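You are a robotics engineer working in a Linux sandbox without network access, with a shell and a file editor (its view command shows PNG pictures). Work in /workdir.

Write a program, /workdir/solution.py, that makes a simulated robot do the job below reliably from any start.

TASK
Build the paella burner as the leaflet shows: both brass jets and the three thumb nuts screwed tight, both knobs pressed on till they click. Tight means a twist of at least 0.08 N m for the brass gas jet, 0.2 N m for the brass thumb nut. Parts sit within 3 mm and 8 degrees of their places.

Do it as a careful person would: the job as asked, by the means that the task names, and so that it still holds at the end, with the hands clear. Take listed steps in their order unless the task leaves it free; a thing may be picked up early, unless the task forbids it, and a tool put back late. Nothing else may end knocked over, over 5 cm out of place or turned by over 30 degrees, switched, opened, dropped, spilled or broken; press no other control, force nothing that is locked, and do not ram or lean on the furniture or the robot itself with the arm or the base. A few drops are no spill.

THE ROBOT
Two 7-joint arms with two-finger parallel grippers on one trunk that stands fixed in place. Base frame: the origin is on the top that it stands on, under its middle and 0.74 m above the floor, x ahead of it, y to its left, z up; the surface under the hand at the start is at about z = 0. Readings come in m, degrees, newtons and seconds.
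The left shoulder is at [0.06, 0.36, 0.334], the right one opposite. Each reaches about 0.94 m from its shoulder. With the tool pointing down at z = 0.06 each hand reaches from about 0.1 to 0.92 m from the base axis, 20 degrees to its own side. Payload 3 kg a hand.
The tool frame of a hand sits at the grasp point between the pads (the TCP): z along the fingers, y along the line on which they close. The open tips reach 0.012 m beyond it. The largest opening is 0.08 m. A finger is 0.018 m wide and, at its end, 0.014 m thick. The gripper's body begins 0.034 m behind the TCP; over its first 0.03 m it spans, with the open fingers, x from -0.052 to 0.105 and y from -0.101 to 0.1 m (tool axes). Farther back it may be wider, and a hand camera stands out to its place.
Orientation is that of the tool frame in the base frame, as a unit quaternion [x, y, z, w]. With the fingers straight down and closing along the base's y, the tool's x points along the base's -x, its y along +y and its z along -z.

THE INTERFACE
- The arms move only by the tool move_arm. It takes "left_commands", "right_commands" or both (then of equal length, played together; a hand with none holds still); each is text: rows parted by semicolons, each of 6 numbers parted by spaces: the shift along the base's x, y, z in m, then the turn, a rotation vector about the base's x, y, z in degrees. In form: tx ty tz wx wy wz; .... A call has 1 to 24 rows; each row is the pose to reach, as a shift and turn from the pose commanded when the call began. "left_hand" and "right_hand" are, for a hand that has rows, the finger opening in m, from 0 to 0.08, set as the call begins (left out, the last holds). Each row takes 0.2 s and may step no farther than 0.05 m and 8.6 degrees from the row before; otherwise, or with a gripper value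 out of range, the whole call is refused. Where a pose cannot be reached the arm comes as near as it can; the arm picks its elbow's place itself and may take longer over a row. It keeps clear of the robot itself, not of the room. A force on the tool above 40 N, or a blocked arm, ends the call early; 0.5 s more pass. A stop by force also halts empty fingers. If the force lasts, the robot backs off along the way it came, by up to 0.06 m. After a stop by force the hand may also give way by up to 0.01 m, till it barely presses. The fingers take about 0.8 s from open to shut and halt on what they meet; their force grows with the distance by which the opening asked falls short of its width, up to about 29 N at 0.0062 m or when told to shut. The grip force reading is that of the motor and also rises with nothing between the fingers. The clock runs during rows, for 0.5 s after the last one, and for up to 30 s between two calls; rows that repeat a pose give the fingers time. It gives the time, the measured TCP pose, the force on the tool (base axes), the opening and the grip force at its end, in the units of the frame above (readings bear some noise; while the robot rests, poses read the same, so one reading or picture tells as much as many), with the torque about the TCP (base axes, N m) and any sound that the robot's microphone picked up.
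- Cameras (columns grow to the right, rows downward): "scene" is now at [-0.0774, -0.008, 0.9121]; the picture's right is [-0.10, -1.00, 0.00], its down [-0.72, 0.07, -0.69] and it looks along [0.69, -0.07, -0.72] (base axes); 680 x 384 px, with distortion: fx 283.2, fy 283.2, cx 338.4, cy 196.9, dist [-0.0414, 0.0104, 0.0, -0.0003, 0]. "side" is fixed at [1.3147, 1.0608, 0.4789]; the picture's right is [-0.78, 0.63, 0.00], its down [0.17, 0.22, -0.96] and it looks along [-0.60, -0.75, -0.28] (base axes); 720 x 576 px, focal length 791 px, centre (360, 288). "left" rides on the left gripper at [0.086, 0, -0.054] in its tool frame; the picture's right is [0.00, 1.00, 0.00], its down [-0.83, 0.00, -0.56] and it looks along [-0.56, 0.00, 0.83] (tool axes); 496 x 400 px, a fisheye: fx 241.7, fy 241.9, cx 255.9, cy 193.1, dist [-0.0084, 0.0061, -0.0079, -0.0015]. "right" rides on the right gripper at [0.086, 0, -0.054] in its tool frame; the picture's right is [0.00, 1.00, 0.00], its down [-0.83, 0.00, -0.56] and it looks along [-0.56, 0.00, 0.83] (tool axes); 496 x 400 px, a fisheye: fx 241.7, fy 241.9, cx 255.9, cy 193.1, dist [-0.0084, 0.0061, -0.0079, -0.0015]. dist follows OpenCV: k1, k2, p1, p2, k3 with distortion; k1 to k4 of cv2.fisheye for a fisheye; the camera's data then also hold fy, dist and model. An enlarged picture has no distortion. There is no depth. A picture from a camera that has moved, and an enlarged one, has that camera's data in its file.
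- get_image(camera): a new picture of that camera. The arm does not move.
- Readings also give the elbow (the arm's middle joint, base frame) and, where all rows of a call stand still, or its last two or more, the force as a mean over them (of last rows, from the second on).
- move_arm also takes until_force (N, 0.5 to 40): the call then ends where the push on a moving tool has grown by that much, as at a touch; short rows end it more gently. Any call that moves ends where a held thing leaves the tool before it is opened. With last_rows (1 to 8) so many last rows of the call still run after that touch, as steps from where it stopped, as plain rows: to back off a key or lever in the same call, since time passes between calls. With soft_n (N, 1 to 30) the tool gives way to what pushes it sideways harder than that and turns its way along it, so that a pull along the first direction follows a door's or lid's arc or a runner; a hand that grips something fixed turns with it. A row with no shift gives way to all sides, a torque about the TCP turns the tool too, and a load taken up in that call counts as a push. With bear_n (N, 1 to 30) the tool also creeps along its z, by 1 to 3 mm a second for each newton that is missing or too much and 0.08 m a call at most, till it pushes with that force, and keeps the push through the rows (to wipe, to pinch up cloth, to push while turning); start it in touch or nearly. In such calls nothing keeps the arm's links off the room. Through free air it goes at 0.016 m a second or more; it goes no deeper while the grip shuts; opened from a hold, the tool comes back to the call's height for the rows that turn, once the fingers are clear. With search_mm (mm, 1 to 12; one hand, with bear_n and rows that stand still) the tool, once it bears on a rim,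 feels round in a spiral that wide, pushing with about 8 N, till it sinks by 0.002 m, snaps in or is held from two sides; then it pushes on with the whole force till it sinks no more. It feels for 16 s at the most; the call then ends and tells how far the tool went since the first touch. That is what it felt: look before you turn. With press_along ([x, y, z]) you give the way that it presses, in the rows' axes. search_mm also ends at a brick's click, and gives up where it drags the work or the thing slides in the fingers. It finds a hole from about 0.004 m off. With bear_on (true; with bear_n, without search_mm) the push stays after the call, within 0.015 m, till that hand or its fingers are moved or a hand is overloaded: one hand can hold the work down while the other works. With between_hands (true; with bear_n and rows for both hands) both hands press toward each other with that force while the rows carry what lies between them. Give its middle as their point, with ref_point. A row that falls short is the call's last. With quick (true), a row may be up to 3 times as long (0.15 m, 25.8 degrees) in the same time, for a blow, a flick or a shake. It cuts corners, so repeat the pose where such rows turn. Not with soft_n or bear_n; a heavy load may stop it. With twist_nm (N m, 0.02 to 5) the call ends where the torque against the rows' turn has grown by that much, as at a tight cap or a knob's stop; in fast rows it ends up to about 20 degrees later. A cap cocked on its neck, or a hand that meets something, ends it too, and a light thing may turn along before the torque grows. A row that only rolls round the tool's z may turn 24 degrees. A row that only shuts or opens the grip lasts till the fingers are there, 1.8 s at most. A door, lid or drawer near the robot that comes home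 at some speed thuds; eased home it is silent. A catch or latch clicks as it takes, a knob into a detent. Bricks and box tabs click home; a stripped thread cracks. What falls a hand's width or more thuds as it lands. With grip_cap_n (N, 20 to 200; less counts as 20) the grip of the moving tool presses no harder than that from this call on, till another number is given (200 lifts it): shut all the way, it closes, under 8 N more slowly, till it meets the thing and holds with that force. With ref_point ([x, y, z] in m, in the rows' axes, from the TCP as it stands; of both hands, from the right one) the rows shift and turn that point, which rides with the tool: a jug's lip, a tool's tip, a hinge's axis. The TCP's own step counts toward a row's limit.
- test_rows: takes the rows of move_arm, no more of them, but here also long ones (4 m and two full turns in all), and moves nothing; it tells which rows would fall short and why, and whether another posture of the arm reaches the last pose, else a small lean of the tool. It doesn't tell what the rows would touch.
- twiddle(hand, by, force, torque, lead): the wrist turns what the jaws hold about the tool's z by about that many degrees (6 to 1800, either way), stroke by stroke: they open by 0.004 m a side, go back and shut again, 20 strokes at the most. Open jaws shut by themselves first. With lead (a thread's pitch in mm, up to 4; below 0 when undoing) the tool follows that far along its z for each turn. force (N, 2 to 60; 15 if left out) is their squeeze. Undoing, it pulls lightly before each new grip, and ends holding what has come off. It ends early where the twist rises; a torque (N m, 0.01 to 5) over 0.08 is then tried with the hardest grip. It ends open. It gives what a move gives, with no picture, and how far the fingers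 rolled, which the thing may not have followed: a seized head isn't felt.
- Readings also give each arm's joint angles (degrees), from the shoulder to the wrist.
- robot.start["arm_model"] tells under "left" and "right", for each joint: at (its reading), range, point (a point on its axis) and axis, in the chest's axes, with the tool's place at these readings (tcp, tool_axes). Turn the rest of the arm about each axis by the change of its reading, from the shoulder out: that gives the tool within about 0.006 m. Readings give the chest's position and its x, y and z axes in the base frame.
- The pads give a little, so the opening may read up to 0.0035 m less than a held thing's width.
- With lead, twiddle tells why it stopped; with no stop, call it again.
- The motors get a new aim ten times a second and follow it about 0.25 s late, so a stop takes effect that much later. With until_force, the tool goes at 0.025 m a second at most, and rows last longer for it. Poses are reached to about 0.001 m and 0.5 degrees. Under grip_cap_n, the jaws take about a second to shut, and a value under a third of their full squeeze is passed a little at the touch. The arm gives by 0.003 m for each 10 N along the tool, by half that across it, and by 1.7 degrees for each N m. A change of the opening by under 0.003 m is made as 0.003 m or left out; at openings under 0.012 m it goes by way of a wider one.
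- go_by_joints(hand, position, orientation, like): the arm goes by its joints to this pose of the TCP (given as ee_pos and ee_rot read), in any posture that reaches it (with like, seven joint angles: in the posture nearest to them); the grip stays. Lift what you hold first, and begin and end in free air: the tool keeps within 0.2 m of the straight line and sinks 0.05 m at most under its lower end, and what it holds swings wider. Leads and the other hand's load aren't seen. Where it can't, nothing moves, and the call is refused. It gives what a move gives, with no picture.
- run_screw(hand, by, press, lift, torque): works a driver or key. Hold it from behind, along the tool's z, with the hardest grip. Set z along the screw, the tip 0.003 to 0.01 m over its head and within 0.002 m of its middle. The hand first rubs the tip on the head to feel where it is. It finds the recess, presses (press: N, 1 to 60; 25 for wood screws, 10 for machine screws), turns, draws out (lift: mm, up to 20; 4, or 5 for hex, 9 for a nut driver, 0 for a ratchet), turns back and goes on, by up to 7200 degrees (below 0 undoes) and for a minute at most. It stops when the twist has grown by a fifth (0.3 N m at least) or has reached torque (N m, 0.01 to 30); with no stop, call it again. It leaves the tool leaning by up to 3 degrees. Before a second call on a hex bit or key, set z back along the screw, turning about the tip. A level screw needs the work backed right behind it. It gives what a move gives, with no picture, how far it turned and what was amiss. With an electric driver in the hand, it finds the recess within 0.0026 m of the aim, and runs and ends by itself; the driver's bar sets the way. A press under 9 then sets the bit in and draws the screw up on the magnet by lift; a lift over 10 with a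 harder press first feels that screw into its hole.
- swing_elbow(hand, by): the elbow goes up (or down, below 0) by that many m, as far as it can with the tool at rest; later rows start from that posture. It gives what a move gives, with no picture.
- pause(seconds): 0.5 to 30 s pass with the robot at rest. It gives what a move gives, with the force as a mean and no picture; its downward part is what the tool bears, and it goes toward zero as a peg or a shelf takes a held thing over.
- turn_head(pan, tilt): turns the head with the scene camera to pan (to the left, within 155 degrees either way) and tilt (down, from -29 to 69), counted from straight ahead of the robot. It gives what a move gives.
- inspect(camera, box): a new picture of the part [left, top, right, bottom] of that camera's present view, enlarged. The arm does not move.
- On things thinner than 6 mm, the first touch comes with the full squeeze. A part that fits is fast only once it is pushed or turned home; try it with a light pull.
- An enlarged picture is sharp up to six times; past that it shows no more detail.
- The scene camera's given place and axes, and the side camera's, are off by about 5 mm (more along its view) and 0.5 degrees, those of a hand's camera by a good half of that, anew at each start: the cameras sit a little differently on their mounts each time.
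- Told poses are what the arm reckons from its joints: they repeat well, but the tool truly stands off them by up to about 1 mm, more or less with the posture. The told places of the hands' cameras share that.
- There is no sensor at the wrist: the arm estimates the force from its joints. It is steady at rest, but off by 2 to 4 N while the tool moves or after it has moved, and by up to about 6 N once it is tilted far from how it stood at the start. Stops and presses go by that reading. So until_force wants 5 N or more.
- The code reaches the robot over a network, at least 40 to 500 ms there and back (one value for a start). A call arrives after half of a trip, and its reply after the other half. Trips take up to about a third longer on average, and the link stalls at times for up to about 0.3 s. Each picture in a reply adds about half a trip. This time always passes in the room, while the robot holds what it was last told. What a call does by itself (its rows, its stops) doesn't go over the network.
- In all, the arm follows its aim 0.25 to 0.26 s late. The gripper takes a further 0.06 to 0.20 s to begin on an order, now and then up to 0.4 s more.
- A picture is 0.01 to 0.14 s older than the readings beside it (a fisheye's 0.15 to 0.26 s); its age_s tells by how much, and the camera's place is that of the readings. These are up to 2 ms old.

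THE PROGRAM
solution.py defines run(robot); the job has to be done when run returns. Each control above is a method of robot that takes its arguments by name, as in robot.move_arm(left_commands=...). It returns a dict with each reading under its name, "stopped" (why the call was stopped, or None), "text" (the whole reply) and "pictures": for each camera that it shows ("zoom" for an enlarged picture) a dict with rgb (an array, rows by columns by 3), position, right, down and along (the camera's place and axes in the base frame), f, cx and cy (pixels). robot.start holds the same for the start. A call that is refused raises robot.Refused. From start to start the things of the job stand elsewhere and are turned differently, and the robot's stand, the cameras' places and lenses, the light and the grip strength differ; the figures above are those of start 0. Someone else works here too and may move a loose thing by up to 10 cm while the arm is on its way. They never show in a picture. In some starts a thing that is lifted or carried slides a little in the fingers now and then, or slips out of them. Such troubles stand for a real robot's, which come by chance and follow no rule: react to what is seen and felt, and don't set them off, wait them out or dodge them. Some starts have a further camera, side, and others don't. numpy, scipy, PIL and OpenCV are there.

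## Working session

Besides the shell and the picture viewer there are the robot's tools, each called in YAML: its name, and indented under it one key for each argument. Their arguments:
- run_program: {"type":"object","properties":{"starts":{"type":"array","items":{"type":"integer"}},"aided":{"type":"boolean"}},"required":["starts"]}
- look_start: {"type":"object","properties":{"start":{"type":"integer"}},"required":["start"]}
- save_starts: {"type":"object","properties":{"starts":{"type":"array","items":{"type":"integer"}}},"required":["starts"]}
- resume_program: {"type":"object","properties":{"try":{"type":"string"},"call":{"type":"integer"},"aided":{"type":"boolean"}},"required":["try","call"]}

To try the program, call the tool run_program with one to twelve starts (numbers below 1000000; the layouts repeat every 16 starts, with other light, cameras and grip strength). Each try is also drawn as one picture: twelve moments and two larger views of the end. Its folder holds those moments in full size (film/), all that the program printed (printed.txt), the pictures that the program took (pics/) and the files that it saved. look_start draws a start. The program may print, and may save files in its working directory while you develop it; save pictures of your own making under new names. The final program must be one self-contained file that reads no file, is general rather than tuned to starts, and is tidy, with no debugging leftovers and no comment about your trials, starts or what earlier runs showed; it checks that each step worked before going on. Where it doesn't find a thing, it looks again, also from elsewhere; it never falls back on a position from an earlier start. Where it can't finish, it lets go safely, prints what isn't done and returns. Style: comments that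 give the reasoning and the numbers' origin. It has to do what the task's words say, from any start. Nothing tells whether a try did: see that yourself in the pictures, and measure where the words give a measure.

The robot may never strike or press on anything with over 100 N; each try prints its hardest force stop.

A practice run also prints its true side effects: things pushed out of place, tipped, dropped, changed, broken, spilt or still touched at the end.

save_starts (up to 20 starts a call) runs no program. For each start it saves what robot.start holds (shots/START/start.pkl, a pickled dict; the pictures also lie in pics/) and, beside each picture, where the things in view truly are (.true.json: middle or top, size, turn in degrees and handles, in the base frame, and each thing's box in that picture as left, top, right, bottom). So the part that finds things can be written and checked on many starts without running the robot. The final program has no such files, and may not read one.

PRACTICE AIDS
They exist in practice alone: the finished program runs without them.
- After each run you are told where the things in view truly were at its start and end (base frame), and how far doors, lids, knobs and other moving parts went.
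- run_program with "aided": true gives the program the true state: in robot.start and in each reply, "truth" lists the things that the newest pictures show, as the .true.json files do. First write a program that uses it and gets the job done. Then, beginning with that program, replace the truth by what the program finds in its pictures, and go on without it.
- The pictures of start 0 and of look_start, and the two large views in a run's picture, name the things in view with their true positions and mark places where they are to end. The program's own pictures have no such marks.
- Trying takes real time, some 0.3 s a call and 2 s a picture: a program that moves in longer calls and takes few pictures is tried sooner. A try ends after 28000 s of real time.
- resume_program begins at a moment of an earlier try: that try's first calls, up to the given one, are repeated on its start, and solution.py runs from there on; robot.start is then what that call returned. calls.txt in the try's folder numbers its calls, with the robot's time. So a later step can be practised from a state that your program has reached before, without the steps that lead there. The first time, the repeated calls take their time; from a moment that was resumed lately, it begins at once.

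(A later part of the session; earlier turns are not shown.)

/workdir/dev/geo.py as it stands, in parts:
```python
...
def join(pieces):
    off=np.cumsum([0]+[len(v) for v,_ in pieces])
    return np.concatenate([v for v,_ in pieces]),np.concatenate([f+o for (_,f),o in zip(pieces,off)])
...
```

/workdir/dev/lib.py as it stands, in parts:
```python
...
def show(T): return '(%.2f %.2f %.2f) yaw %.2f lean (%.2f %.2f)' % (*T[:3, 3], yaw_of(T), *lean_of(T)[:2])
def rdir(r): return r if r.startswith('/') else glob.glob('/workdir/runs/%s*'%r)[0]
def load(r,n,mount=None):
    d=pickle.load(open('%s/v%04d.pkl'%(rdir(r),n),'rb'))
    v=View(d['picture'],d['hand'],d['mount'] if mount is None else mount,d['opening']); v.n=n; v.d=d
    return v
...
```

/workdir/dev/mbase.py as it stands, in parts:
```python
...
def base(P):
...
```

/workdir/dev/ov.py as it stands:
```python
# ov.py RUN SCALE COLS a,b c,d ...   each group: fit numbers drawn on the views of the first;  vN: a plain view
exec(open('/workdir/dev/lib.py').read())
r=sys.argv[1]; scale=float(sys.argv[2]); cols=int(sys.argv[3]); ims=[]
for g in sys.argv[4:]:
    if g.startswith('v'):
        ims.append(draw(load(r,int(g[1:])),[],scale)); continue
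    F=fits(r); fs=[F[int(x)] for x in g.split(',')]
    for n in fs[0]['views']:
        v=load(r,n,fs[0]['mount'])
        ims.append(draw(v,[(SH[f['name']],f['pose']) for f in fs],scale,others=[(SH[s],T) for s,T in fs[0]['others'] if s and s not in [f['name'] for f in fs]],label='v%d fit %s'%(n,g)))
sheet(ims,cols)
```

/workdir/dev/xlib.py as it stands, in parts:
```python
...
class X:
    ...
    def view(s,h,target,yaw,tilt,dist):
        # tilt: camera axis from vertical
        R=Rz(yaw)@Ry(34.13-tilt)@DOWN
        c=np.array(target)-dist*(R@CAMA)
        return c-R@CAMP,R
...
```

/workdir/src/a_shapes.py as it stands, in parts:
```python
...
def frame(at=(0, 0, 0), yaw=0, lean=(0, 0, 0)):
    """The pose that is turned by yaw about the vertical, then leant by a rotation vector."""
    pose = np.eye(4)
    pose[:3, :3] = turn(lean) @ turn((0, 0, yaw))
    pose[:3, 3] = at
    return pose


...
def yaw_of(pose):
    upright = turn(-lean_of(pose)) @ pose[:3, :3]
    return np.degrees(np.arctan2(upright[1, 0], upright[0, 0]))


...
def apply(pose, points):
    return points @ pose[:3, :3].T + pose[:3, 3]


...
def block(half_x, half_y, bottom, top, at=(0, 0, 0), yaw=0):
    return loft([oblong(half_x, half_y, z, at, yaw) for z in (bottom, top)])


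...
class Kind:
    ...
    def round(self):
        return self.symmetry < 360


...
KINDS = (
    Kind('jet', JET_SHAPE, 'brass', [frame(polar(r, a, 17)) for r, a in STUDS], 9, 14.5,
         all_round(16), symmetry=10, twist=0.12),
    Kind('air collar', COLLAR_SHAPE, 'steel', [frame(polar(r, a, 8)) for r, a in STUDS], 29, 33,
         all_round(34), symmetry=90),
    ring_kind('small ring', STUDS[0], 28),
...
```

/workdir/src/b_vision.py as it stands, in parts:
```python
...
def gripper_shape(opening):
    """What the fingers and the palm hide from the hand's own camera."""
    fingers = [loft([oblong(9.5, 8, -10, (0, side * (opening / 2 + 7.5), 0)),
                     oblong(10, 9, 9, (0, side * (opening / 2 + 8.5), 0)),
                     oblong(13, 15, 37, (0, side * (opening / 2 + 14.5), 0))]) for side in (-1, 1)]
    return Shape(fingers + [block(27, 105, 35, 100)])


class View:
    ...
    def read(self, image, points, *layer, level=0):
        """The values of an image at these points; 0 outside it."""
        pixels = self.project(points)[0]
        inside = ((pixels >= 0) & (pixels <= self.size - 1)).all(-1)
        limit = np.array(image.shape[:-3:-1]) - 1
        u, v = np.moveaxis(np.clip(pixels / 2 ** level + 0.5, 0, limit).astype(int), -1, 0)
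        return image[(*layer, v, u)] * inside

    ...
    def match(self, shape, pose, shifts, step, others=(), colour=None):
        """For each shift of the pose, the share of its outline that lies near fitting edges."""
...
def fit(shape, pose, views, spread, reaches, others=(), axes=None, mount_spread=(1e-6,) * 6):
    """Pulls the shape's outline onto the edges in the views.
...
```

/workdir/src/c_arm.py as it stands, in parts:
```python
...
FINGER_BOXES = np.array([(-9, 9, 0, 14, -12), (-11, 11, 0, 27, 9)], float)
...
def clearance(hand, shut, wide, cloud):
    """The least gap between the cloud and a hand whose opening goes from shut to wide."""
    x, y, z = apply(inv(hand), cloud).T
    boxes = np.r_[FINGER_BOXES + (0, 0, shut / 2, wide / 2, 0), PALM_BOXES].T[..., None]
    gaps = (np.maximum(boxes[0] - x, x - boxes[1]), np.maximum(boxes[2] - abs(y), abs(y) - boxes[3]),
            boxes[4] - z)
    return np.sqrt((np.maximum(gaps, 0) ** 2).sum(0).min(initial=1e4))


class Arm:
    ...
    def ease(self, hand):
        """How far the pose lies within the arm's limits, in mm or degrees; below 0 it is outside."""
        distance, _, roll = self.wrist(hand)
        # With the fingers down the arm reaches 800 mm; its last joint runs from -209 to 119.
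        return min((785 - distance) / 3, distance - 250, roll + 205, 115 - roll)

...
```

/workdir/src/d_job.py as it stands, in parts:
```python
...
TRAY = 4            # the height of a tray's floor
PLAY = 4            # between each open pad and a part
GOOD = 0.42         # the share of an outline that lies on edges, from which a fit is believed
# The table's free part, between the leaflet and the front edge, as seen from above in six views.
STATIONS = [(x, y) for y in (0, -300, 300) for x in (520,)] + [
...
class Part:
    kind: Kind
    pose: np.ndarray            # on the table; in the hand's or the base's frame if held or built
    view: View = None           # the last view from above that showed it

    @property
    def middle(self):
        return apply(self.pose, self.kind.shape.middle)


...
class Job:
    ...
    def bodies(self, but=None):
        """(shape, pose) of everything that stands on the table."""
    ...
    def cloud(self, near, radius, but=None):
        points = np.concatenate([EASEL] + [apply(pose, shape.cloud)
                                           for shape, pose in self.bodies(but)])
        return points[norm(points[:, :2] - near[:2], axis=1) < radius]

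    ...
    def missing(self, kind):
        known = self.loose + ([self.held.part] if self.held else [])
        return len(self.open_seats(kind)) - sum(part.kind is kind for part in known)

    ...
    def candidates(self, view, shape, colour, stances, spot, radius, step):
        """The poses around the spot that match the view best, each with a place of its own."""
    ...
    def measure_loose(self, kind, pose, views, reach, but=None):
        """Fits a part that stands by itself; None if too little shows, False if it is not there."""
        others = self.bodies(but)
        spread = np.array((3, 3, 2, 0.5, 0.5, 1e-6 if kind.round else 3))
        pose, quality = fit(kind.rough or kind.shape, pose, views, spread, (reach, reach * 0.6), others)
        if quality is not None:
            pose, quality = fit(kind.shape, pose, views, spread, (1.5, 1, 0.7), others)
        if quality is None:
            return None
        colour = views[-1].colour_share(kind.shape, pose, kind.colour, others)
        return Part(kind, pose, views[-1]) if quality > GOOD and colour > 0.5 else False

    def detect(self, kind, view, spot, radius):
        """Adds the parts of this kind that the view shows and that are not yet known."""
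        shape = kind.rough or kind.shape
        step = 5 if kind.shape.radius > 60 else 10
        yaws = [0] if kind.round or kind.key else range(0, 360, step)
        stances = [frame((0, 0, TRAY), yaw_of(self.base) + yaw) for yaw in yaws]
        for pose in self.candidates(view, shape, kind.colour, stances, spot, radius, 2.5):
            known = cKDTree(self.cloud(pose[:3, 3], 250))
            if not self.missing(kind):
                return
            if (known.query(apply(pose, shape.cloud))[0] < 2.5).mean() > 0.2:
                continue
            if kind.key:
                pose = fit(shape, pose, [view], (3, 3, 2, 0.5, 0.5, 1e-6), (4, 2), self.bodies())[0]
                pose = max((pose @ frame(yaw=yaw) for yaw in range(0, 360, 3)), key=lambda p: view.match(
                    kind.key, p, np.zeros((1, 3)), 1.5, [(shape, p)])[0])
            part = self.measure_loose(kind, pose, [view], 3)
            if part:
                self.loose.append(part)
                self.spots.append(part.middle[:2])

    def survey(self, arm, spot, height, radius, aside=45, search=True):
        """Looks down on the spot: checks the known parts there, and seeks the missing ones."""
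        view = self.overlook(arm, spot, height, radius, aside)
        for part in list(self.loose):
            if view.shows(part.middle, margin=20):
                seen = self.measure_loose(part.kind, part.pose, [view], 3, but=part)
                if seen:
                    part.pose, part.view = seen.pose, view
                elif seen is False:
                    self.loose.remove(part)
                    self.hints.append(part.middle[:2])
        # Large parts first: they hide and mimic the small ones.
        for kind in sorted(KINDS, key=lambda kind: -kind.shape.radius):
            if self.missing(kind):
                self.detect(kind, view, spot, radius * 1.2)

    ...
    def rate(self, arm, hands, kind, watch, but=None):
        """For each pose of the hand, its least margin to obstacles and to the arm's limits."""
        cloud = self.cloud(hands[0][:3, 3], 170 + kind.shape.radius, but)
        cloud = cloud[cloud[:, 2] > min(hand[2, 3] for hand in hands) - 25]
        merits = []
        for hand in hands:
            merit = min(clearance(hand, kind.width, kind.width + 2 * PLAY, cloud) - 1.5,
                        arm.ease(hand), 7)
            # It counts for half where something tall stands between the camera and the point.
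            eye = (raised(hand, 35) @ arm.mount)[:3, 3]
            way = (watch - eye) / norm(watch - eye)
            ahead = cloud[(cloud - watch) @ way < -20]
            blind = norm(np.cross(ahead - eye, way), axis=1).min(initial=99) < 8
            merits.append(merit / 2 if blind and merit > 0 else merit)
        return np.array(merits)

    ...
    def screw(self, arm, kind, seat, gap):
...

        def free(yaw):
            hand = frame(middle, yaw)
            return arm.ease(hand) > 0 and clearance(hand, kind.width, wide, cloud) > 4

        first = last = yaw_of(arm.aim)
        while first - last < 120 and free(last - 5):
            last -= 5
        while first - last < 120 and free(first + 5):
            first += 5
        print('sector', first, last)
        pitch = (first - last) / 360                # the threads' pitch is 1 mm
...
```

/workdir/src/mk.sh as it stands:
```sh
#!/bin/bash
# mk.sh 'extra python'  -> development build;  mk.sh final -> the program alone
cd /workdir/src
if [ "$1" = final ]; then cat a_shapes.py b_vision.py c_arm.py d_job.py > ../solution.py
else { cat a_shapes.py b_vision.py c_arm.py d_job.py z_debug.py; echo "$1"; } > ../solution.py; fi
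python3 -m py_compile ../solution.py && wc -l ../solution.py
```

View /workdir/dev/m.png

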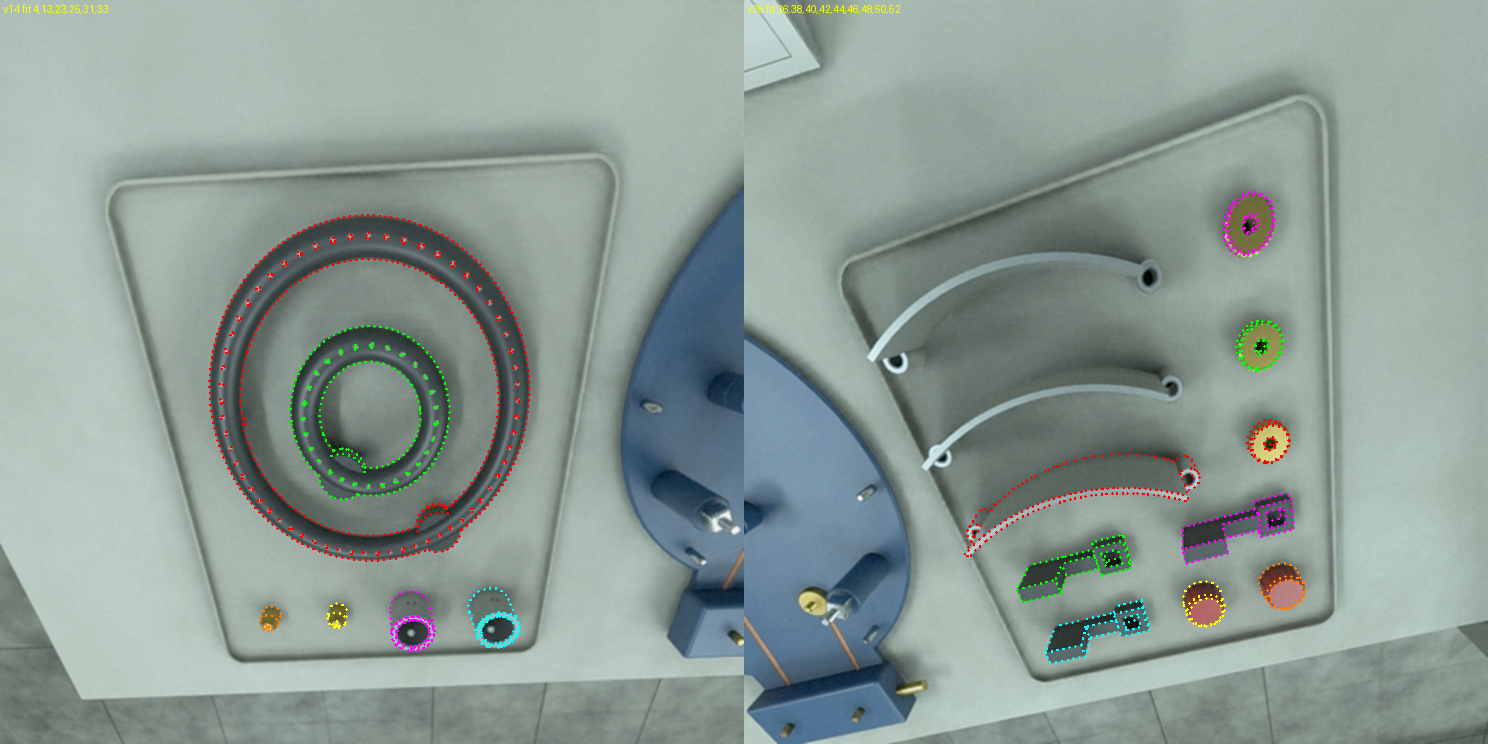

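```bash
cd /workdir/src; python3 - <<'EOF'
s=open('d_job.py').read()
s=s.replace('''GOOD = 0.42         # the share of an outline that lies on edges, from which a fit is believed
''','''# The share of an outline that lies on edges is 0.7 or more for a thing in plain view, and up to
# 0.55 for a look-alike. Where the thing is known to be, less will do.
SURE, GOOD = 0.62, 0.42
''')
s=s.replace('''    view: View = None           # the last view from above that showed it
''','''    view: View = None           # the last view from above that showed it
    quality: float = 1
''')
s=s.replace('''        return Part(kind, pose, views[-1]) if quality > GOOD and colour > 0.5 else False
''','''        return Part(kind, pose, views[-1], quality) if quality > GOOD and colour > 0.5 else False
''')
old=s[s.index('    def detect('):s.index('    def survey(')]
new='''    def vacant(self, shape, pose):
        """Whether the shape stands clear of all that is known."""
        known = cKDTree(self.cloud(pose[:3, 3], 250))
        return (known.query(apply(pose, shape.cloud))[0] < 2.5).mean() < 0.1

    def detect(self, kind, view, spot, radius):
        """Adds the parts of this kind that the view shows and that are not yet known."""
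        shape = kind.rough or kind.shape
        step = 5 if kind.shape.radius > 60 else 10
        yaws = [0] if kind.round or kind.key else range(0, 360, step)
        stances = [frame((0, 0, TRAY), yaw_of(self.base) + yaw) for yaw in yaws]
        found = []
        for pose in self.candidates(view, shape, kind.colour, stances, spot, radius, 2.5):
            if not self.vacant(shape, pose):
                continue
            if kind.key:
                pose = fit(shape, pose, [view], (3, 3, 2, 0.5, 0.5, 1e-6), (4, 2), self.bodies())[0]
                pose = max((pose @ frame(yaw=yaw) for yaw in range(0, 360, 3)), key=lambda p: view.match(
                    kind.key, p, np.zeros((1, 3)), 1.5, [(shape, p)])[0])
            found.append(self.measure_loose(kind, pose, [view], 3))
        for part in sorted(filter(None, found), key=lambda part: -part.quality):
            if part.quality > SURE and self.missing(kind) and self.vacant(shape, part.pose):
                self.loose.append(part)
                self.spots.append(part.middle[:2])

'''
s=s.replace(old,new)
open('d_job.py','w').write(s)
EOF
cd /workdir/dev; cat > t10.py <<'EOF'
exec(open('/workdir/dev/lib.py').read())
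import builtins
r=sys.argv[1]
c=pickle.load(open(sorted(glob.glob(rdir(r)+'/c0*.pkl'))[0],'rb'))
job=Job.__new__(Job); job.base=c['base']; job.loose=[]; job.built={}; job.held=None; job.hints=[]; job.spots=[]
_ml=Job.measure_loose
def ml(self,kind,pose,views,reach,but=None):
    p=_ml(self,kind,pose,views,reach,but)
    if p: print('   cand',kind.name,show(p.pose),'%.2f'%p.quality)
    return p
Job.measure_loose=ml
for n in map(int,sys.argv[2:]):
    v=load(r,n); t=time.time()
    for kind in sorted(KINDS, key=lambda kind: -kind.shape.radius):
        if job.missing(kind): job.detect(kind,v,v.d['point'],v.d['radius']*1.2)
    print(n,'%.1fs'%(time.time()-t))
for p in job.loose: print(p.kind.name,show(p.pose),'%.2f'%p.quality)
EOF
python3 t10.py 010_start1 14 26; ls ../runs/010_start2/*.pkl; python3 t10.py 010_start2 14 26
```

```text
   cand large ring (503.96 -384.51 3.90) yaw 29.52 lean (0.14 -0.26) 0.97
   cand wind guard (557.51 -372.15 3.79) yaw 9.58 lean (0.00 0.01) 0.43
   cand wind guard (524.21 -444.98 4.08) yaw -65.00 lean (0.03 0.02) 0.47
   cand small ring (503.99 -384.54 3.35) yaw -30.49 lean (0.03 -0.07) 0.95
   cand small ring (498.61 -372.80 4.03) yaw -30.03 lean (-0.01 -0.01) 0.44
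   cand small ring (492.59 -388.07 4.23) yaw -12.29 lean (-0.00 0.01) 0.44
   cand air collar (658.60 -360.82 4.04) yaw -0.27 lean (0.02 0.03) 0.88
   cand air collar (659.10 -295.71 4.16) yaw -0.27 lean (0.01 0.06) 0.89
   cand air collar (639.95 -302.10 3.71) yaw -0.27 lean (-0.01 -0.00) 0.43
   cand air collar (636.55 -362.20 4.15) yaw -0.27 lean (-0.02 0.02) 0.51
   cand jet (657.87 -420.85 3.81) yaw -0.27 lean (0.00 -0.01) 0.83
   cand jet (656.95 -475.70 4.30) yaw -0.27 lean (0.00 -0.00) 0.86
14 16.3s
   cand wind guard (526.73 199.17 3.89) yaw 179.51 lean (-0.03 -0.06) 0.92
   cand wind guard (471.69 199.54 4.39) yaw 179.56 lean (-0.10 -0.09) 0.86
   cand wind guard (416.51 200.13 4.83) yaw 179.54 lean (-0.07 0.09) 0.85
   cand wind guard (527.31 211.16 3.76) yaw 174.38 lean (-0.06 0.02) 0.74
   cand wind guard (472.14 188.83 3.99) yaw -175.86 lean (-0.03 -0.14) 0.69
   cand wind guard (527.12 186.78 3.91) yaw -175.18 lean (-0.05 0.01) 0.74
   cand wind guard (416.75 189.75 4.03) yaw -176.10 lean (-0.01 0.07) 0.67
   cand wind guard (472.23 209.65 3.92) yaw 175.33 lean (0.00 -0.13) 0.71
   cand wind guard (416.90 209.73 4.05) yaw 175.46 lean (0.03 0.04) 0.65
   cand wind guard (534.57 243.49 3.90) yaw 160.28 lean (-0.06 -0.03) 0.64
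   cand pan rest (598.94 206.64 3.84) yaw -90.27 lean (0.03 -0.01) 0.93
   cand pan rest (599.95 328.82 3.85) yaw -90.38 lean (0.04 0.02) 0.96
   cand pan rest (659.28 206.22 3.54) yaw -90.33 lean (0.01 -0.02) 0.91
   cand pan rest (588.77 205.92 3.74) yaw -80.69 lean (-0.01 0.00) 0.59
   cand pan rest (648.25 205.53 3.60) yaw -79.83 lean (-0.01 -0.00) 0.63
   cand pan rest (588.68 328.92 4.10) yaw -90.61 lean (0.03 0.01) 0.60
   cand pan rest (599.00 206.84 3.82) yaw 89.48 lean (-0.00 -0.00) 0.58
   cand pan rest (651.91 158.55 3.82) yaw 99.53 lean (-0.03 -0.00) 0.43
   cand pan rest (599.03 206.60 3.64) yaw -0.72 lean (0.00 0.00) 0.63
   cand knob (659.51 266.48 3.53) yaw -0.27 lean (0.01 -0.02) 0.84
   cand knob (659.91 328.58 3.90) yaw -0.27 lean (-0.00 -0.04) 0.82
   cand knob (647.73 265.87 4.07) yaw -0.27 lean (-0.00 0.00) 0.49
   cand knob (647.99 324.50 4.17) yaw -0.27 lean (0.01 0.01) 0.53
   cand thumb nut (545.58 329.14 3.78) yaw -0.27 lean (0.00 0.01) 0.82
   cand thumb nut (488.47 329.87 3.98) yaw -0.27 lean (0.02 0.00) 0.82
   cand thumb nut (430.67 330.40 3.82) yaw -0.27 lean (0.01 0.02) 0.72
26 11.5s
large ring (503.96 -384.51 3.90) yaw 29.52 lean (0.14 -0.26) 0.97
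small ring (503.99 -384.54 3.35) yaw -30.49 lean (0.03 -0.07) 0.95
air collar (659.10 -295.71 4.16) yaw -0.27 lean (0.01 0.06) 0.89
air collar (658.60 -360.82 4.04) yaw -0.27 lean (0.02 0.03) 0.88
jet (656.95 -475.70 4.30) yaw -0.27 lean (0.00 -0.00) 0.86
jet (657.87 -420.85 3.81) yaw -0.27 lean (0.00 -0.01) 0.83
wind guard (526.73 199.17 3.89) yaw 179.51 lean (-0.03 -0.06) 0.92
wind guard (471.69 199.54 4.39) yaw 179.56 lean (-0.10 -0.09) 0.86
wind guard (416.51 200.13 4.83) yaw 179.54 lean (-0.07 0.09) 0.85
pan rest (599.95 328.82 3.85) yaw -90.38 lean (0.04 0.02) 0.96
pan rest (598.94 206.64 3.84) yaw -90.27 lean (0.03 -0.01) 0.93
pan rest (659.28 206.22 3.54) yaw -90.33 lean (0.01 -0.02) 0.91
knob (659.51 266.48 3.53) yaw -0.27 lean (0.01 -0.02) 0.84
knob (659.91 328.58 3.90) yaw -0.27 lean (-0.00 -0.04) 0.82
thumb nut (488.47 329.87 3.98) yaw -0.27 lean (0.02 0.00) 0.82
thumb nut (545.58 329.14 3.78) yaw -0.27 lean (0.00 0.01) 0.82
thumb nut (430.67 330.40 3.82) yaw -0.27 lean (0.01 0.02) 0.72
../runs/010_start2/c0026.pkl
../runs/010_start2/fits.pkl
../runs/010_start2/v0003.pkl
../runs/010_start2/v0005.pkl
../runs/010_start2/v0007.pkl
../runs/010_start2/v0009.pkl
../runs/010_start2/v0011.pkl
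../runs/010_start2/v0014.pkl
../runs/010_start2/v0017.pkl
../runs/010_start2/v0019.pkl
../runs/010_start2/v0021.pkl
../runs/010_start2/v0023.pkl
../runs/010_start2/v0026.pkl
   cand large ring (503.33 -285.14 4.07) yaw 30.18 lean (0.08 -0.12) 0.97
   cand small ring (503.39 -285.13 3.64) yaw -29.81 lean (0.00 -0.05) 0.96
   cand air collar (657.85 -259.49 3.55) yaw 0.15 lean (0.04 0.06) 0.87
   cand air collar (657.68 -194.33 3.53) yaw 0.15 lean (-0.01 0.08) 0.92
   cand air collar (640.09 -264.39 3.99) yaw 0.15 lean (0.00 -0.04) 0.50
   cand jet (657.79 -374.78 3.99) yaw 0.15 lean (-0.00 -0.01) 0.81
   cand jet (657.80 -319.67 3.93) yaw 0.15 lean (0.01 -0.01) 0.71
14 16.5s
   cand wind guard (523.98 296.54 3.72) yaw 179.97 lean (-0.05 -0.13) 0.83
   cand wind guard (469.48 283.78 4.08) yaw -174.61 lean (-0.16 -0.03) 0.74
   cand wind guard (468.97 296.50 4.03) yaw 179.94 lean (-0.27 -0.10) 0.95
   cand wind guard (524.46 283.95 3.90) yaw -174.64 lean (-0.02 -0.07) 0.69
   cand wind guard (469.51 308.26 3.92) yaw 174.92 lean (-0.19 -0.11) 0.76
   cand wind guard (524.26 307.24 4.07) yaw 175.43 lean (-0.00 -0.08) 0.66
   cand wind guard (413.70 296.46 3.94) yaw 179.94 lean (-0.20 0.16) 0.88
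   cand wind guard (414.09 285.33 3.61) yaw -175.28 lean (-0.08 0.15) 0.65
   cand wind guard (566.50 198.31 3.50) yaw 64.97 lean (-0.09 0.05) 0.47
   cand wind guard (471.81 323.57 4.03) yaw 168.41 lean (-0.13 -0.17) 0.66
   cand pan rest (655.62 304.79 4.02) yaw -89.87 lean (0.02 -0.01) 0.95
   cand pan rest (595.75 304.82 4.06) yaw -89.95 lean (0.01 0.03) 0.94
   cand pan rest (595.83 426.55 4.04) yaw -89.98 lean (0.03 0.04) 0.90
   cand pan rest (655.55 304.75 4.17) yaw -179.02 lean (0.01 0.02) 0.57
   cand pan rest (595.73 304.85 4.13) yaw -0.09 lean (-0.02 0.01) 0.59
   cand pan rest (651.86 250.45 3.87) yaw 99.53 lean (-0.02 -0.01) 0.49
   cand pan rest (595.83 292.44 4.17) yaw -90.10 lean (0.01 0.01) 0.54
   cand pan rest (583.77 313.55 3.90) yaw -89.52 lean (-0.01 -0.02) 0.52
   cand knob (655.92 364.62 3.40) yaw 0.15 lean (0.00 -0.04) 0.85
   cand knob (655.96 426.70 3.44) yaw 0.15 lean (0.01 -0.05) 0.84
   cand knob (645.66 363.28 4.18) yaw 0.15 lean (0.02 0.02) 0.43
   cand knob (645.54 421.79 4.17) yaw 0.15 lean (-0.00 0.01) 0.49
   cand thumb nut (542.09 426.32 4.18) yaw 0.15 lean (0.01 -0.01) 0.77
   cand thumb nut (484.59 426.37 4.28) yaw 0.15 lean (0.01 -0.00) 0.76
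   cand thumb nut (427.90 426.34 4.50) yaw 0.15 lean (0.04 0.03) 0.76
26 10.8s
large ring (503.33 -285.14 4.07) yaw 30.18 lean (0.08 -0.12) 0.97
small ring (503.39 -285.13 3.64) yaw -29.81 lean (0.00 -0.05) 0.96
air collar (657.68 -194.33 3.53) yaw 0.15 lean (-0.01 0.08) 0.92
air collar (657.85 -259.49 3.55) yaw 0.15 lean (0.04 0.06) 0.87
jet (657.79 -374.78 3.99) yaw 0.15 lean (-0.00 -0.01) 0.81
jet (657.80 -319.67 3.93) yaw 0.15 lean (0.01 -0.01) 0.71
wind guard (468.97 296.50 4.03) yaw 179.94 lean (-0.27 -0.10) 0.95
wind guard (413.70 296.46 3.94) yaw 179.94 lean (-0.20 0.16) 0.88
wind guard (523.98 296.54 3.72) yaw 179.97 lean (-0.05 -0.13) 0.83
pan rest (655.62 304.79 4.02) yaw -89.87 lean (0.02 -0.01) 0.95
pan rest (595.75 304.82 4.06) yaw -89.95 lean (0.01 0.03) 0.94
pan rest (595.83 426.55 4.04) yaw -89.98 lean (0.03 0.04) 0.90
knob (655.92 364.62 3.40) yaw 0.15 lean (0.00 -0.04) 0.85
knob (655.96 426.70 3.44) yaw 0.15 lean (0.01 -0.05) 0.84
thumb nut (542.09 426.32 4.18) yaw 0.15 lean (0.01 -0.01) 0.77
thumb nut (484.59 426.37 4.28) yaw 0.15 lean (0.01 -0.00) 0.76
thumb nut (427.90 426.34 4.50) yaw 0.15 lean (0.04 0.03) 0.76
```

```bash
cd /workdir/src; ./mk.sh "DBG['all']=1"
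```

```text
1240 ../solution.py
```

run_program:
  starts: [1]

```text
start 1: the program ran to its end; ended at 118 s after 44 calls; force stops 0; side effects: none; picture: runs/011_start1/film.png
truly, at the start (base frame, m): paella burner base middle [0.525, -0.075, 0.045], turned 90.0 degrees; air collar middle [0.657, -0.36, 0.022], turned 90.0 degrees; small burner ring middle [0.506, -0.386, 0.019], turned -30.0 degrees; air collar middle [0.657, -0.295, 0.022], turned 90.0 degrees; large burner ring middle [0.506, -0.384, 0.019], turned 30.0 degrees; iron pan rest middle [0.599, 0.178, 0.022], turned 90.0 degrees; wind guard middle [0.541, 0.199, 0.039], turned 90.0 degrees; iron pan rest middle [0.599, 0.3, 0.022], turned 90.0 degrees; wind guard middle [0.486, 0.199, 0.039], turned 90.0 degrees; iron pan rest middle [0.659, 0.178, 0.022], turned 90.0 degrees; wind guard middle [0.431, 0.199, 0.039], turned 90.0 degrees; brass gas jet middle [0.657, -0.475, 0.014], turned 90.0 degrees; red gas knob middle [0.659, 0.267, 0.015], turned 90.0 degrees; brass gas jet middle [0.657, -0.42, 0.014], turned 90.0 degrees; red gas knob middle [0.659, 0.329, 0.015], turned 90.0 degrees; brass thumb nut middle [0.545, 0.329, 0.012], turned 90.0 degrees
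truly, at the end (base frame, m): paella burner base middle [0.525, -0.075, 0.045], turned 90.0 degrees; air collar middle [0.657, -0.36, 0.022], turned 90.0 degrees; small burner ring middle [0.506, -0.386, 0.019], turned -30.0 degrees; air collar middle [0.657, -0.295, 0.022], turned 90.0 degrees; large burner ring middle [0.506, -0.383, 0.019], turned 30.0 degrees; iron pan rest middle [0.599, 0.178, 0.022], turned 90.0 degrees; wind guard middle [0.541, 0.199, 0.039], turned 90.0 degrees; iron pan rest middle [0.599, 0.3, 0.022], turned 90.0 degrees; wind guard middle [0.486, 0.199, 0.039], turned 90.0 degrees; iron pan rest middle [0.659, 0.178, 0.022], turned 90.0 degrees; wind guard middle [0.431, 0.199, 0.039], turned 90.0 degrees; brass gas jet middle [0.532, -0.095, 0.03], turned 90.0 degrees; red gas knob middle [0.659, 0.267, 0.015], turned 90.0 degrees; brass gas jet middle [0.657, -0.42, 0.014], turned 90.0 degrees; red gas knob middle [0.659, 0.329, 0.015], turned 90.0 degrees; brass thumb nut middle [0.545, 0.329, 0.012], turned 90.0 degrees
21.20) yaw -10.33 lean (0.09 -0.24) w 13.9 F [-2.9, -0.2, 1.4] T [0.21, -0.34, 0.22] []
[36 102s] move_arm right {} (656.70 -475.90 35.40) yaw -10.33 lean (0.09 -0.24) w 13.9 F [-1.1, -1.3, 1.1] T [0.21, -0.22, 0.01] []
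[36 102s] picked w 13.9 (-0.08 -0.04 -16.64) yaw 9.77 lean (-0.16 -0.20) q [-15.6, 37.5, 4.4, 112.9, -5.2, 29.6, 2.7] grip 32.3
[36 102s] == checkpoint insert
[37 104s] move_arm right {} (656.40 -475.30 133.70) yaw -10.33 lean (0.10 -0.12) w 13.9 F [-2.0, -2.4, -0.4] T [0.54, -0.3, 0.15] []
[38 106s] move_arm right {} (531.70 -94.00 134.00) yaw -9.87 lean (0.48 0.19) w 13.9 F [-0.1, -2.2, 1.6] T [0.45, -0.13, 0.17] []
[39 111s] move_arm right {'until_force': 12} (532.30 -94.60 52.40) yaw -9.87 lean (0.59 0.18) w 13.9 F [-0.9, -2.5, 0.0] T [0.45, -0.2, 0.2] []
[41 111s]   fit#136 measure_held/line_up jet [40, 41] (-0.31 -0.09 -16.52) yaw 9.77 lean (0.20 -0.63) q 0.86
[41 111s]   fit#137 measure_base/line_up base [40, 41] (498.87 -74.82 0.02) yaw -0.55 lean (0.06 -0.01) q 0.74
[42 114s] move_arm right {'until_force': 8} (534.10 -94.80 45.80) yaw -10.44 lean (0.06 0.68) w 13.9 F [-2.2, -3.5, -0.6] T [0.51, -0.29, 0.27] []
[43 117s] move_arm right {'until_force': 6} (533.20 -95.60 37.00) yaw -10.44 lean (0.06 0.68) w 13.9 F [-3.2, -1.4, 1.1] T [0.35, -0.47, 0.14] ["stopped in row 8 (right hand): the force on the tool changed by as much as was asked; the commanded pose now lies on the row's line, as far along as the tool got"]
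gap 3.4763163440431057
[44 118s] move_arm right {'right_hand': 0.0225} (533.20 -95.60 37.00) yaw -10.44 lean (0.06 0.68) w 22.9 F [-2.6, -1.1, 0.5] T [0.3, -0.44, 0.07] []
sector -10.301490647288608 -10.301490647288608
solution.py:1069: RuntimeWarning: divide by zero encountered in scalar divide
  for left in np.arange(gap, -0.3, -pitch):
Traceback (most recent call last):
  File "solution.py", line 1234, in run
    try: _run(robot)
         ~~~~^^^^^^^
  File "solution.py", line 1146, in run
    job.build()
    ~~~~~~~~~^^
  File "solution.py", line 1140, in build
    self.install(kind)
    ~~~~~~~~~~~~^^^^^^
  File "solution.py", line 1210, in g
    r = f(self, *a, **k)
  File "solution.py", line 1130, in install
    self.screw(plan.arm, kind, plan.target, gap)
    ~~~~~~~~~~^^^^^^^^^^^^^^^^^^^^^^^^^^^^^^^^^^
  File "solution.py", line 1069, in screw
    for left in np.arange(gap, -0.3, -pitch):
                ~~~~~~~~~^^^^^^^^^^^^^^^^^^^
ValueError: Maximum allowed size exceeded
[44 118s] real time 134 cpu 31 views 15
```

```bash
cd /workdir/runs/011_start1; grep -v 'detect' printed.txt | cut -c1-260 | sed -n 20,80p; cd /workdir/dev; python3 ov.py 011_start1 1.4 2 136,137
```

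```text
[25 71s] move_arm left {'left_hand': 0.08} (522.60 235.50 290.40) yaw -14.93 lean (0.24 0.08) w 79.9 F [-0.1, -1.8, -2.2] T [-0.01, 0.07, -0.07] []
[26 71s] == checkpoint jet
[27 85s] move_arm left {} (339.60 520.00 320.00) yaw 29.91 lean (-0.33 -0.09) w 79.9 F [0.6, -0.1, -0.4] T [0.14, 0.06, 0.03] []
[28 88s] move_arm right {'right_hand': 0.08} (657.30 -475.70 190.10) yaw -11.14 lean (0.13 0.10) w 79.9 F [-3.6, -0.9, 1.1] T [0.12, -0.68, 0.2] []
[29 88s] pick jet right seat 0 merit 2.5 (657.82 -475.23 20.22) yaw -10.55 lean (-0.00 -0.03) -> (532.24 -94.61 33.00) yaw -10.25 lean (0.00 -0.00)
[30 90s] move_arm right {'right_hand': 0.0225} (657.60 -475.50 130.20) yaw -10.21 lean (-0.48 -0.19) w 23.0 F [-2.6, -1.8, 0.2] T [0.37, -0.38, 0.16] []
[31 95s] move_arm right {'until_force': 12} (657.90 -475.90 55.70) yaw -10.33 lean (-0.48 -0.19) w 23.0 F [-1.7, -0.9, 1.0] T [0.19, -0.4, 0.3] []
[32 95s]   fit#132 measure_loose/pick jet [32] (657.15 -475.70 4.75) yaw -0.56 lean (-0.16 -0.32) q 0.78
[32 95s]   fit#134 measure_loose/pick jet [29, 32] (657.35 -475.72 4.56) yaw -0.56 lean (-0.10 -0.41) q 0.75
[33 96s] move_arm right {'until_force': 12} (657.50 -475.90 45.40) yaw -10.33 lean (-0.48 -0.19) w 23.0 F [-1.7, -1.1, 1.8] T [0.38, -0.23, 0.1] []
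[34 99s] move_arm right {'until_force': 10} (657.30 -475.90 21.30) yaw -10.33 lean (-0.48 -0.19) w 23.0 F [-2.8, 0.3, 0.9] T [0.25, -0.46, 0.13] []
[35 101s] move_arm right {'right_hand': 0.0} (657.30 -476.10 21.20) yaw -10.33 lean (0.09 -0.24) w 13.9 F [-2.9, -0.2, 1.4] T [0.21, -0.34, 0.22] []
[36 102s] move_arm right {} (656.70 -475.90 35.40) yaw -10.33 lean (0.09 -0.24) w 13.9 F [-1.1, -1.3, 1.1] T [0.21, -0.22, 0.01] []
[36 102s] picked w 13.9 (-0.08 -0.04 -16.64) yaw 9.77 lean (-0.16 -0.20) q [-15.6, 37.5, 4.4, 112.9, -5.2, 29.6, 2.7] grip 32.3
[36 102s] == checkpoint insert
[37 104s] move_arm right {} (656.40 -475.30 133.70) yaw -10.33 lean (0.10 -0.12) w 13.9 F [-2.0, -2.4, -0.4] T [0.54, -0.3, 0.15] []
[38 106s] move_arm right {} (531.70 -94.00 134.00) yaw -9.87 lean (0.48 0.19) w 13.9 F [-0.1, -2.2, 1.6] T [0.45, -0.13, 0.17] []
[39 111s] move_arm right {'until_force': 12} (532.30 -94.60 52.40) yaw -9.87 lean (0.59 0.18) w 13.9 F [-0.9, -2.5, 0.0] T [0.45, -0.2, 0.2] []
[41 111s]   fit#136 measure_held/line_up jet [40, 41] (-0.31 -0.09 -16.52) yaw 9.77 lean (0.20 -0.63) q 0.86
[41 111s]   fit#137 measure_base/line_up base [40, 41] (498.87 -74.82 0.02) yaw -0.55 lean (0.06 -0.01) q 0.74
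[42 114s] move_arm right {'until_force': 8} (534.10 -94.80 45.80) yaw -10.44 lean (0.06 0.68) w 13.9 F [-2.2, -3.5, -0.6] T [0.51, -0.29, 0.27] []
[43 117s] move_arm right {'until_force': 6} (533.20 -95.60 37.00) yaw -10.44 lean (0.06 0.68) w 13.9 F [-3.2, -1.4, 1.1] T [0.35, -0.47, 0.14] ["stopped in row 8 (right hand): the force on the tool changed by as much as was asked; the commanded pose now lies o
gap 3.4763163440431057
[44 118s] move_arm right {'right_hand': 0.0225} (533.20 -95.60 37.00) yaw -10.44 lean (0.06 0.68) w 22.9 F [-2.6, -1.1, 0.5] T [0.3, -0.44, 0.07] []
sector -10.301490647288608 -10.301490647288608
solution.py:1069: RuntimeWarning: divide by zero encountered in scalar divide
  for left in np.arange(gap, -0.3, -pitch):
Traceback (most recent call last):
  File "solution.py", line 1234, in run
    try: _run(robot)
         ~~~~^^^^^^^
  File "solution.py", line 1146, in run
    job.build()
    ~~~~~~~~~^^
  File "solution.py", line 1140, in build
    self.install(kind)
    ~~~~~~~~~~~~^^^^^^
  File "solution.py", line 1210, in g
    r = f(self, *a, **k)
  File "solution.py", line 1130, in install
    self.screw(plan.arm, kind, plan.target, gap)
    ~~~~~~~~~~^^^^^^^^^^^^^^^^^^^^^^^^^^^^^^^^^^
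  File "solution.py", line 1069, in screw
    for left in np.arange(gap, -0.3, -pitch):
                ~~~~~~~~~^^^^^^^^^^^^^^^^^^^
ValueError: Maximum allowed size exceeded
[44 118s] real time 134 cpu 31 views 15
```

View /workdir/dev/m.png

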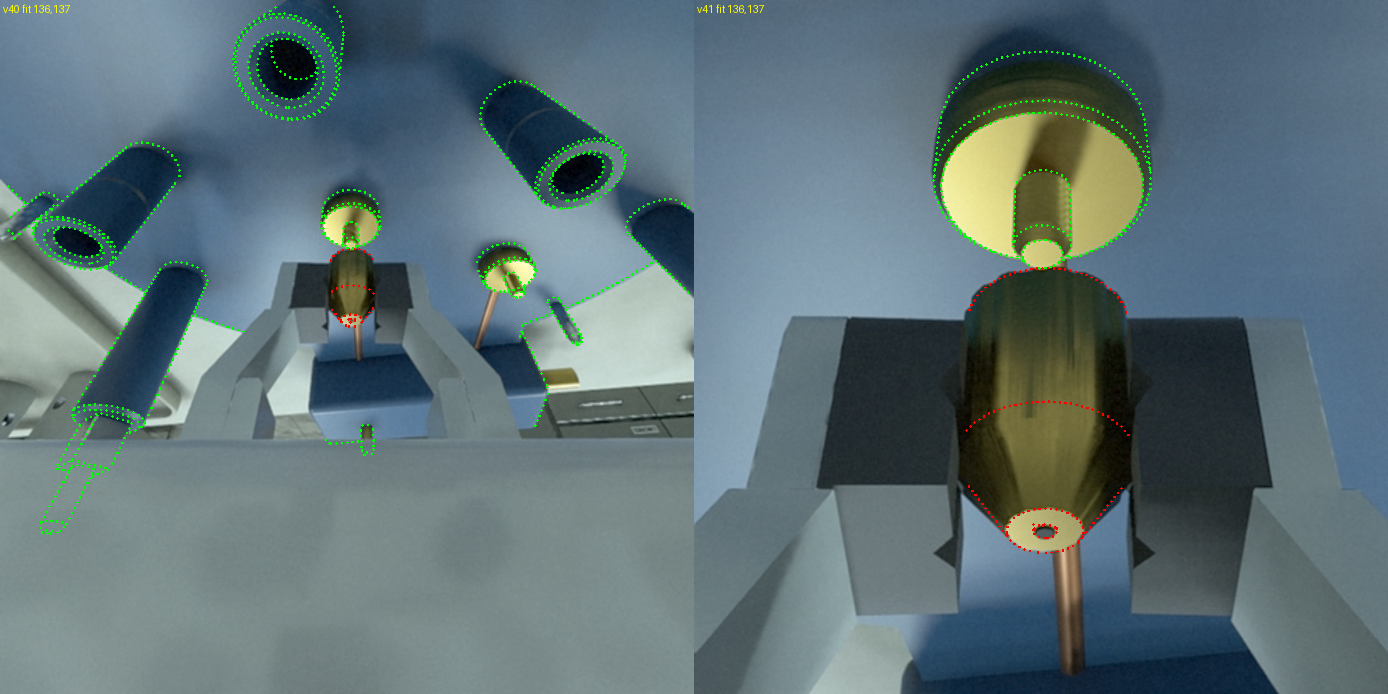

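```bash
cd /workdir/src; python3 - <<'EOF'
s=open('d_job.py').read()
s=s.replace('''        cloud = cloud[cloud[:, 2] > min(hand[2, 3] for hand in hands) - 25]
''','')
open('d_job.py','w').write(s)
s=open('c_arm.py').read()
s=s.replace('''    x, y, z = apply(inv(hand), cloud).T
''','''    points = apply(inv(hand), cloud)
    x, y, z = points[points[:, 2] > FINGER_BOXES[0, 4] - 2].T     # lower things pass under it
''')
open('c_arm.py','w').write(s)
s=open('b_vision.py').read()
s=s.replace("block(27, 105, 35, 100)","block(27, 105, 35, 80)")
open('b_vision.py','w').write(s)
EOF
cat > /workdir/dev/t11.py <<'EOF'
exec(open('/workdir/dev/lib.py').read())
job=Job.__new__(Job); job.base=frame((500,0,0)); job.loose=[]; job.built={}; job.held=None
for kind in KINDS:
    for s,seat in enumerate(kind.seats):
        cl=job.cloud((job.base@seat)[:3,3],300)
        out=[]
        for g in kind.grasps:
            h=job.base@seat@g
            out.append('%d:%.0f'%(round(yaw_of(h)),min(clearance(h,kind.width,kind.width+8,cl),20)))
        print(kind.name,s,' '.join(out))
        job.built[kind,s]=Part(kind,seat)
EOF
python3 /workdir/dev/t11.py
```

```text
jet 0 0:0 10:0 20:0 30:0 40:0 50:4 60:4 70:4 80:4 90:4 100:0 110:0 120:0 130:4 140:4 150:4 160:4 170:4 180:0 -170:0 -160:0 -150:0 -140:0 -130:4 -120:4 -110:4 -100:4 -90:4 -80:4 -70:4 -60:4 -50:4 -40:4 -30:4 -20:4 -10:4
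jet 1 0:0 10:0 20:0 30:0 40:0 50:2 60:4 70:4 80:4 90:2 100:2 110:2 120:2 130:4 140:4 150:4 160:0 170:0 180:0 -170:0 -160:0 -150:0 -140:0 -130:2 -120:4 -110:4 -100:4 -90:0 -80:0 -70:0 -60:0 -50:4 -40:4 -30:4 -20:0 -10:0
air collar 0 0:0 10:0 20:0 30:0 40:3 50:9 60:9 70:9 80:9 90:7 100:2 110:2 120:2 130:9 140:9 150:9 160:9 170:7 180:0 -170:0 -160:0 -150:0 -140:3 -130:9 -120:9 -110:9 -100:9 -90:9 -80:9 -70:9 -60:9 -50:9 -40:9 -30:9 -20:9 -10:7
air collar 1 0:0 10:0 20:0 30:0 40:0 50:5 60:9 70:9 80:6 90:5 100:7 110:7 120:5 130:8 140:9 150:9 160:3 170:0 180:0 -170:0 -160:0 -150:0 -140:0 -130:5 -120:9 -110:9 -100:6 -90:2 -80:2 -70:2 -60:2 -50:8 -40:9 -30:9 -20:3 -10:0
small ring 0 60:20 -120:20
large ring 0 120:3 -60:3
pan rest 0 120:20 -60:20
pan rest 1 -120:20 60:20
pan rest 2 0:20 180:20
thumb nut 0 0:4 10:1 20:1 30:1 40:1 50:1 60:4 70:10 80:10 90:10 100:10 110:10 120:10 130:10 140:10 150:10 160:10 170:10 180:4 -170:1 -160:1 -150:1 -140:1 -130:1 -120:4 -110:10 -100:10 -90:10 -80:10 -70:10 -60:10 -50:10 -40:10 -30:10 -20:10 -10:10
thumb nut 1 0:4 10:10 20:10 30:10 40:10 50:10 60:10 70:10 80:10 90:10 100:10 110:10 120:4 130:1 140:1 150:1 160:1 170:1 180:4 -170:10 -160:10 -150:10 -140:10 -130:10 -120:10 -110:10 -100:10 -90:10 -80:10 -70:10 -60:4 -50:1 -40:1 -30:1 -20:1 -10:1
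thumb nut 2 0:10 10:10 20:10 30:10 40:10 50:10 60:4 70:1 80:1 90:1 100:1 110:1 120:4 130:10 140:10 150:10 160:10 170:10 180:10 -170:10 -160:10 -150:10 -140:10 -130:10 -120:4 -110:1 -100:1 -90:1 -80:1 -70:1 -60:4 -50:10 -40:10 -30:10 -20:10 -10:10
wind guard 0 90:18 -90:18 85:16 -95:16 95:15 -85:15
wind guard 1 -150:18 30:18 -155:16 25:16 -145:15 35:15
wind guard 2 -30:18 150:18 -35:16 145:16 -25:15 155:15
knob 0 0:12 10:12 20:11 30:5 40:0 50:0 60:0 70:0 80:0 90:0 100:0 110:0 120:1 130:7 140:12 150:12 160:12 170:12 180:12 -170:12 -160:11 -150:5 -140:0 -130:0 -120:0 -110:0 -100:0 -90:0 -80:0 -70:0 -60:1 -50:7 -40:12 -30:12 -20:12 -10:12
knob 1 0:12 10:11 20:12 30:12 40:12 50:7 60:1 70:0 80:0 90:0 100:0 110:0 120:0 130:0 140:0 150:5 160:12 170:11 180:12 -170:11 -160:12 -150:12 -140:12 -130:7 -120:1 -110:0 -100:0 -90:0 -80:0 -70:0 -60:0 -50:0 -40:0 -30:5 -20:12 -10:11
```

```bash
cd /workdir/src; python3 - <<'EOF'
s=open('c_arm.py').read()
s=s.replace('''    points = apply(inv(hand), cloud)
    x, y, z = points[points[:, 2] > FINGER_BOXES[0, 4] - 2].T     # lower things pass under it
''','''    points = apply(inv(hand), cloud)
    # What lies lower than the fingertips, or inside the part between them, is never in the way.
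    x, y, z = points[(points[:, 2] > -14) & (norm(points[:, :2], axis=1) > shut / 2)].T
''')
open('c_arm.py','w').write(s)
s=open('d_job.py').read()
s=s.replace('''        def free(yaw):
            hand = frame(middle, yaw)
            return arm.ease(hand) > 0 and clearance(hand, kind.width, wide, cloud) > 4

        first = last = yaw_of(arm.aim)
        while first - last < 120 and free(last - 5):
            last -= 5
        while first - last < 120 and free(first + 5):
            first += 5
''','''        def free(yaw):
            hand = frame(middle, yaw)
            return arm.ease(hand) > 0 and clearance(hand, kind.width, wide, cloud) > 1.5

        first = last = yaw_of(arm.aim)
        while first - last < 120 and free(last - 5) and free(last - 10):
            last -= 5
        while first - last < 120 and free(first + 5) and free(first + 10):
            first += 5
''')
open('d_job.py','w').write(s)
EOF
python3 /workdir/dev/t11.py | head -4; ./mk.sh "DBG['all']=1; RESUME='/workdir/runs/011_start1/c0036.pkl'"
```

```text
jet 0 0:0 10:0 20:0 30:0 40:0 50:12 60:20 70:20 80:16 90:6 100:0 110:0 120:0 130:12 140:20 150:13 160:14 170:5 180:0 -170:0 -160:0 -150:0 -140:0 -130:12 -120:20 -110:15 -100:15 -90:16 -80:20 -70:20 -60:20 -50:20 -40:20 -30:13 -20:14 -10:5
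jet 1 0:0 10:0 20:0 30:0 40:0 50:2 60:10 70:12 80:4 90:2 100:2 110:2 120:2 130:5 140:13 150:8 160:0 170:0 180:0 -170:0 -160:0 -150:0 -140:0 -130:2 -120:10 -110:12 -100:5 -90:0 -80:0 -70:0 -60:0 -50:7 -40:14 -30:8 -20:0 -10:0
air collar 0 0:0 10:0 20:0 30:0 40:3 50:13 60:18 70:13 80:12 90:7 100:2 110:2 120:2 130:15 140:19 150:16 160:18 170:7 180:0 -170:0 -160:0 -150:0 -140:3 -130:13 -120:18 -110:13 -100:12 -90:13 -80:12 -70:13 -60:18 -50:20 -40:19 -30:16 -20:18 -10:7
air collar 1 0:0 10:0 20:0 30:0 40:0 50:5 60:12 70:15 80:6 90:5 100:7 110:7 120:5 130:8 140:11 150:10 160:3 170:0 180:0 -170:0 -160:0 -150:0 -140:0 -130:5 -120:12 -110:15 -100:6 -90:2 -80:2 -70:2 -60:2 -50:8 -40:11 -30:10 -20:3 -10:0
1241 ../solution.py
```

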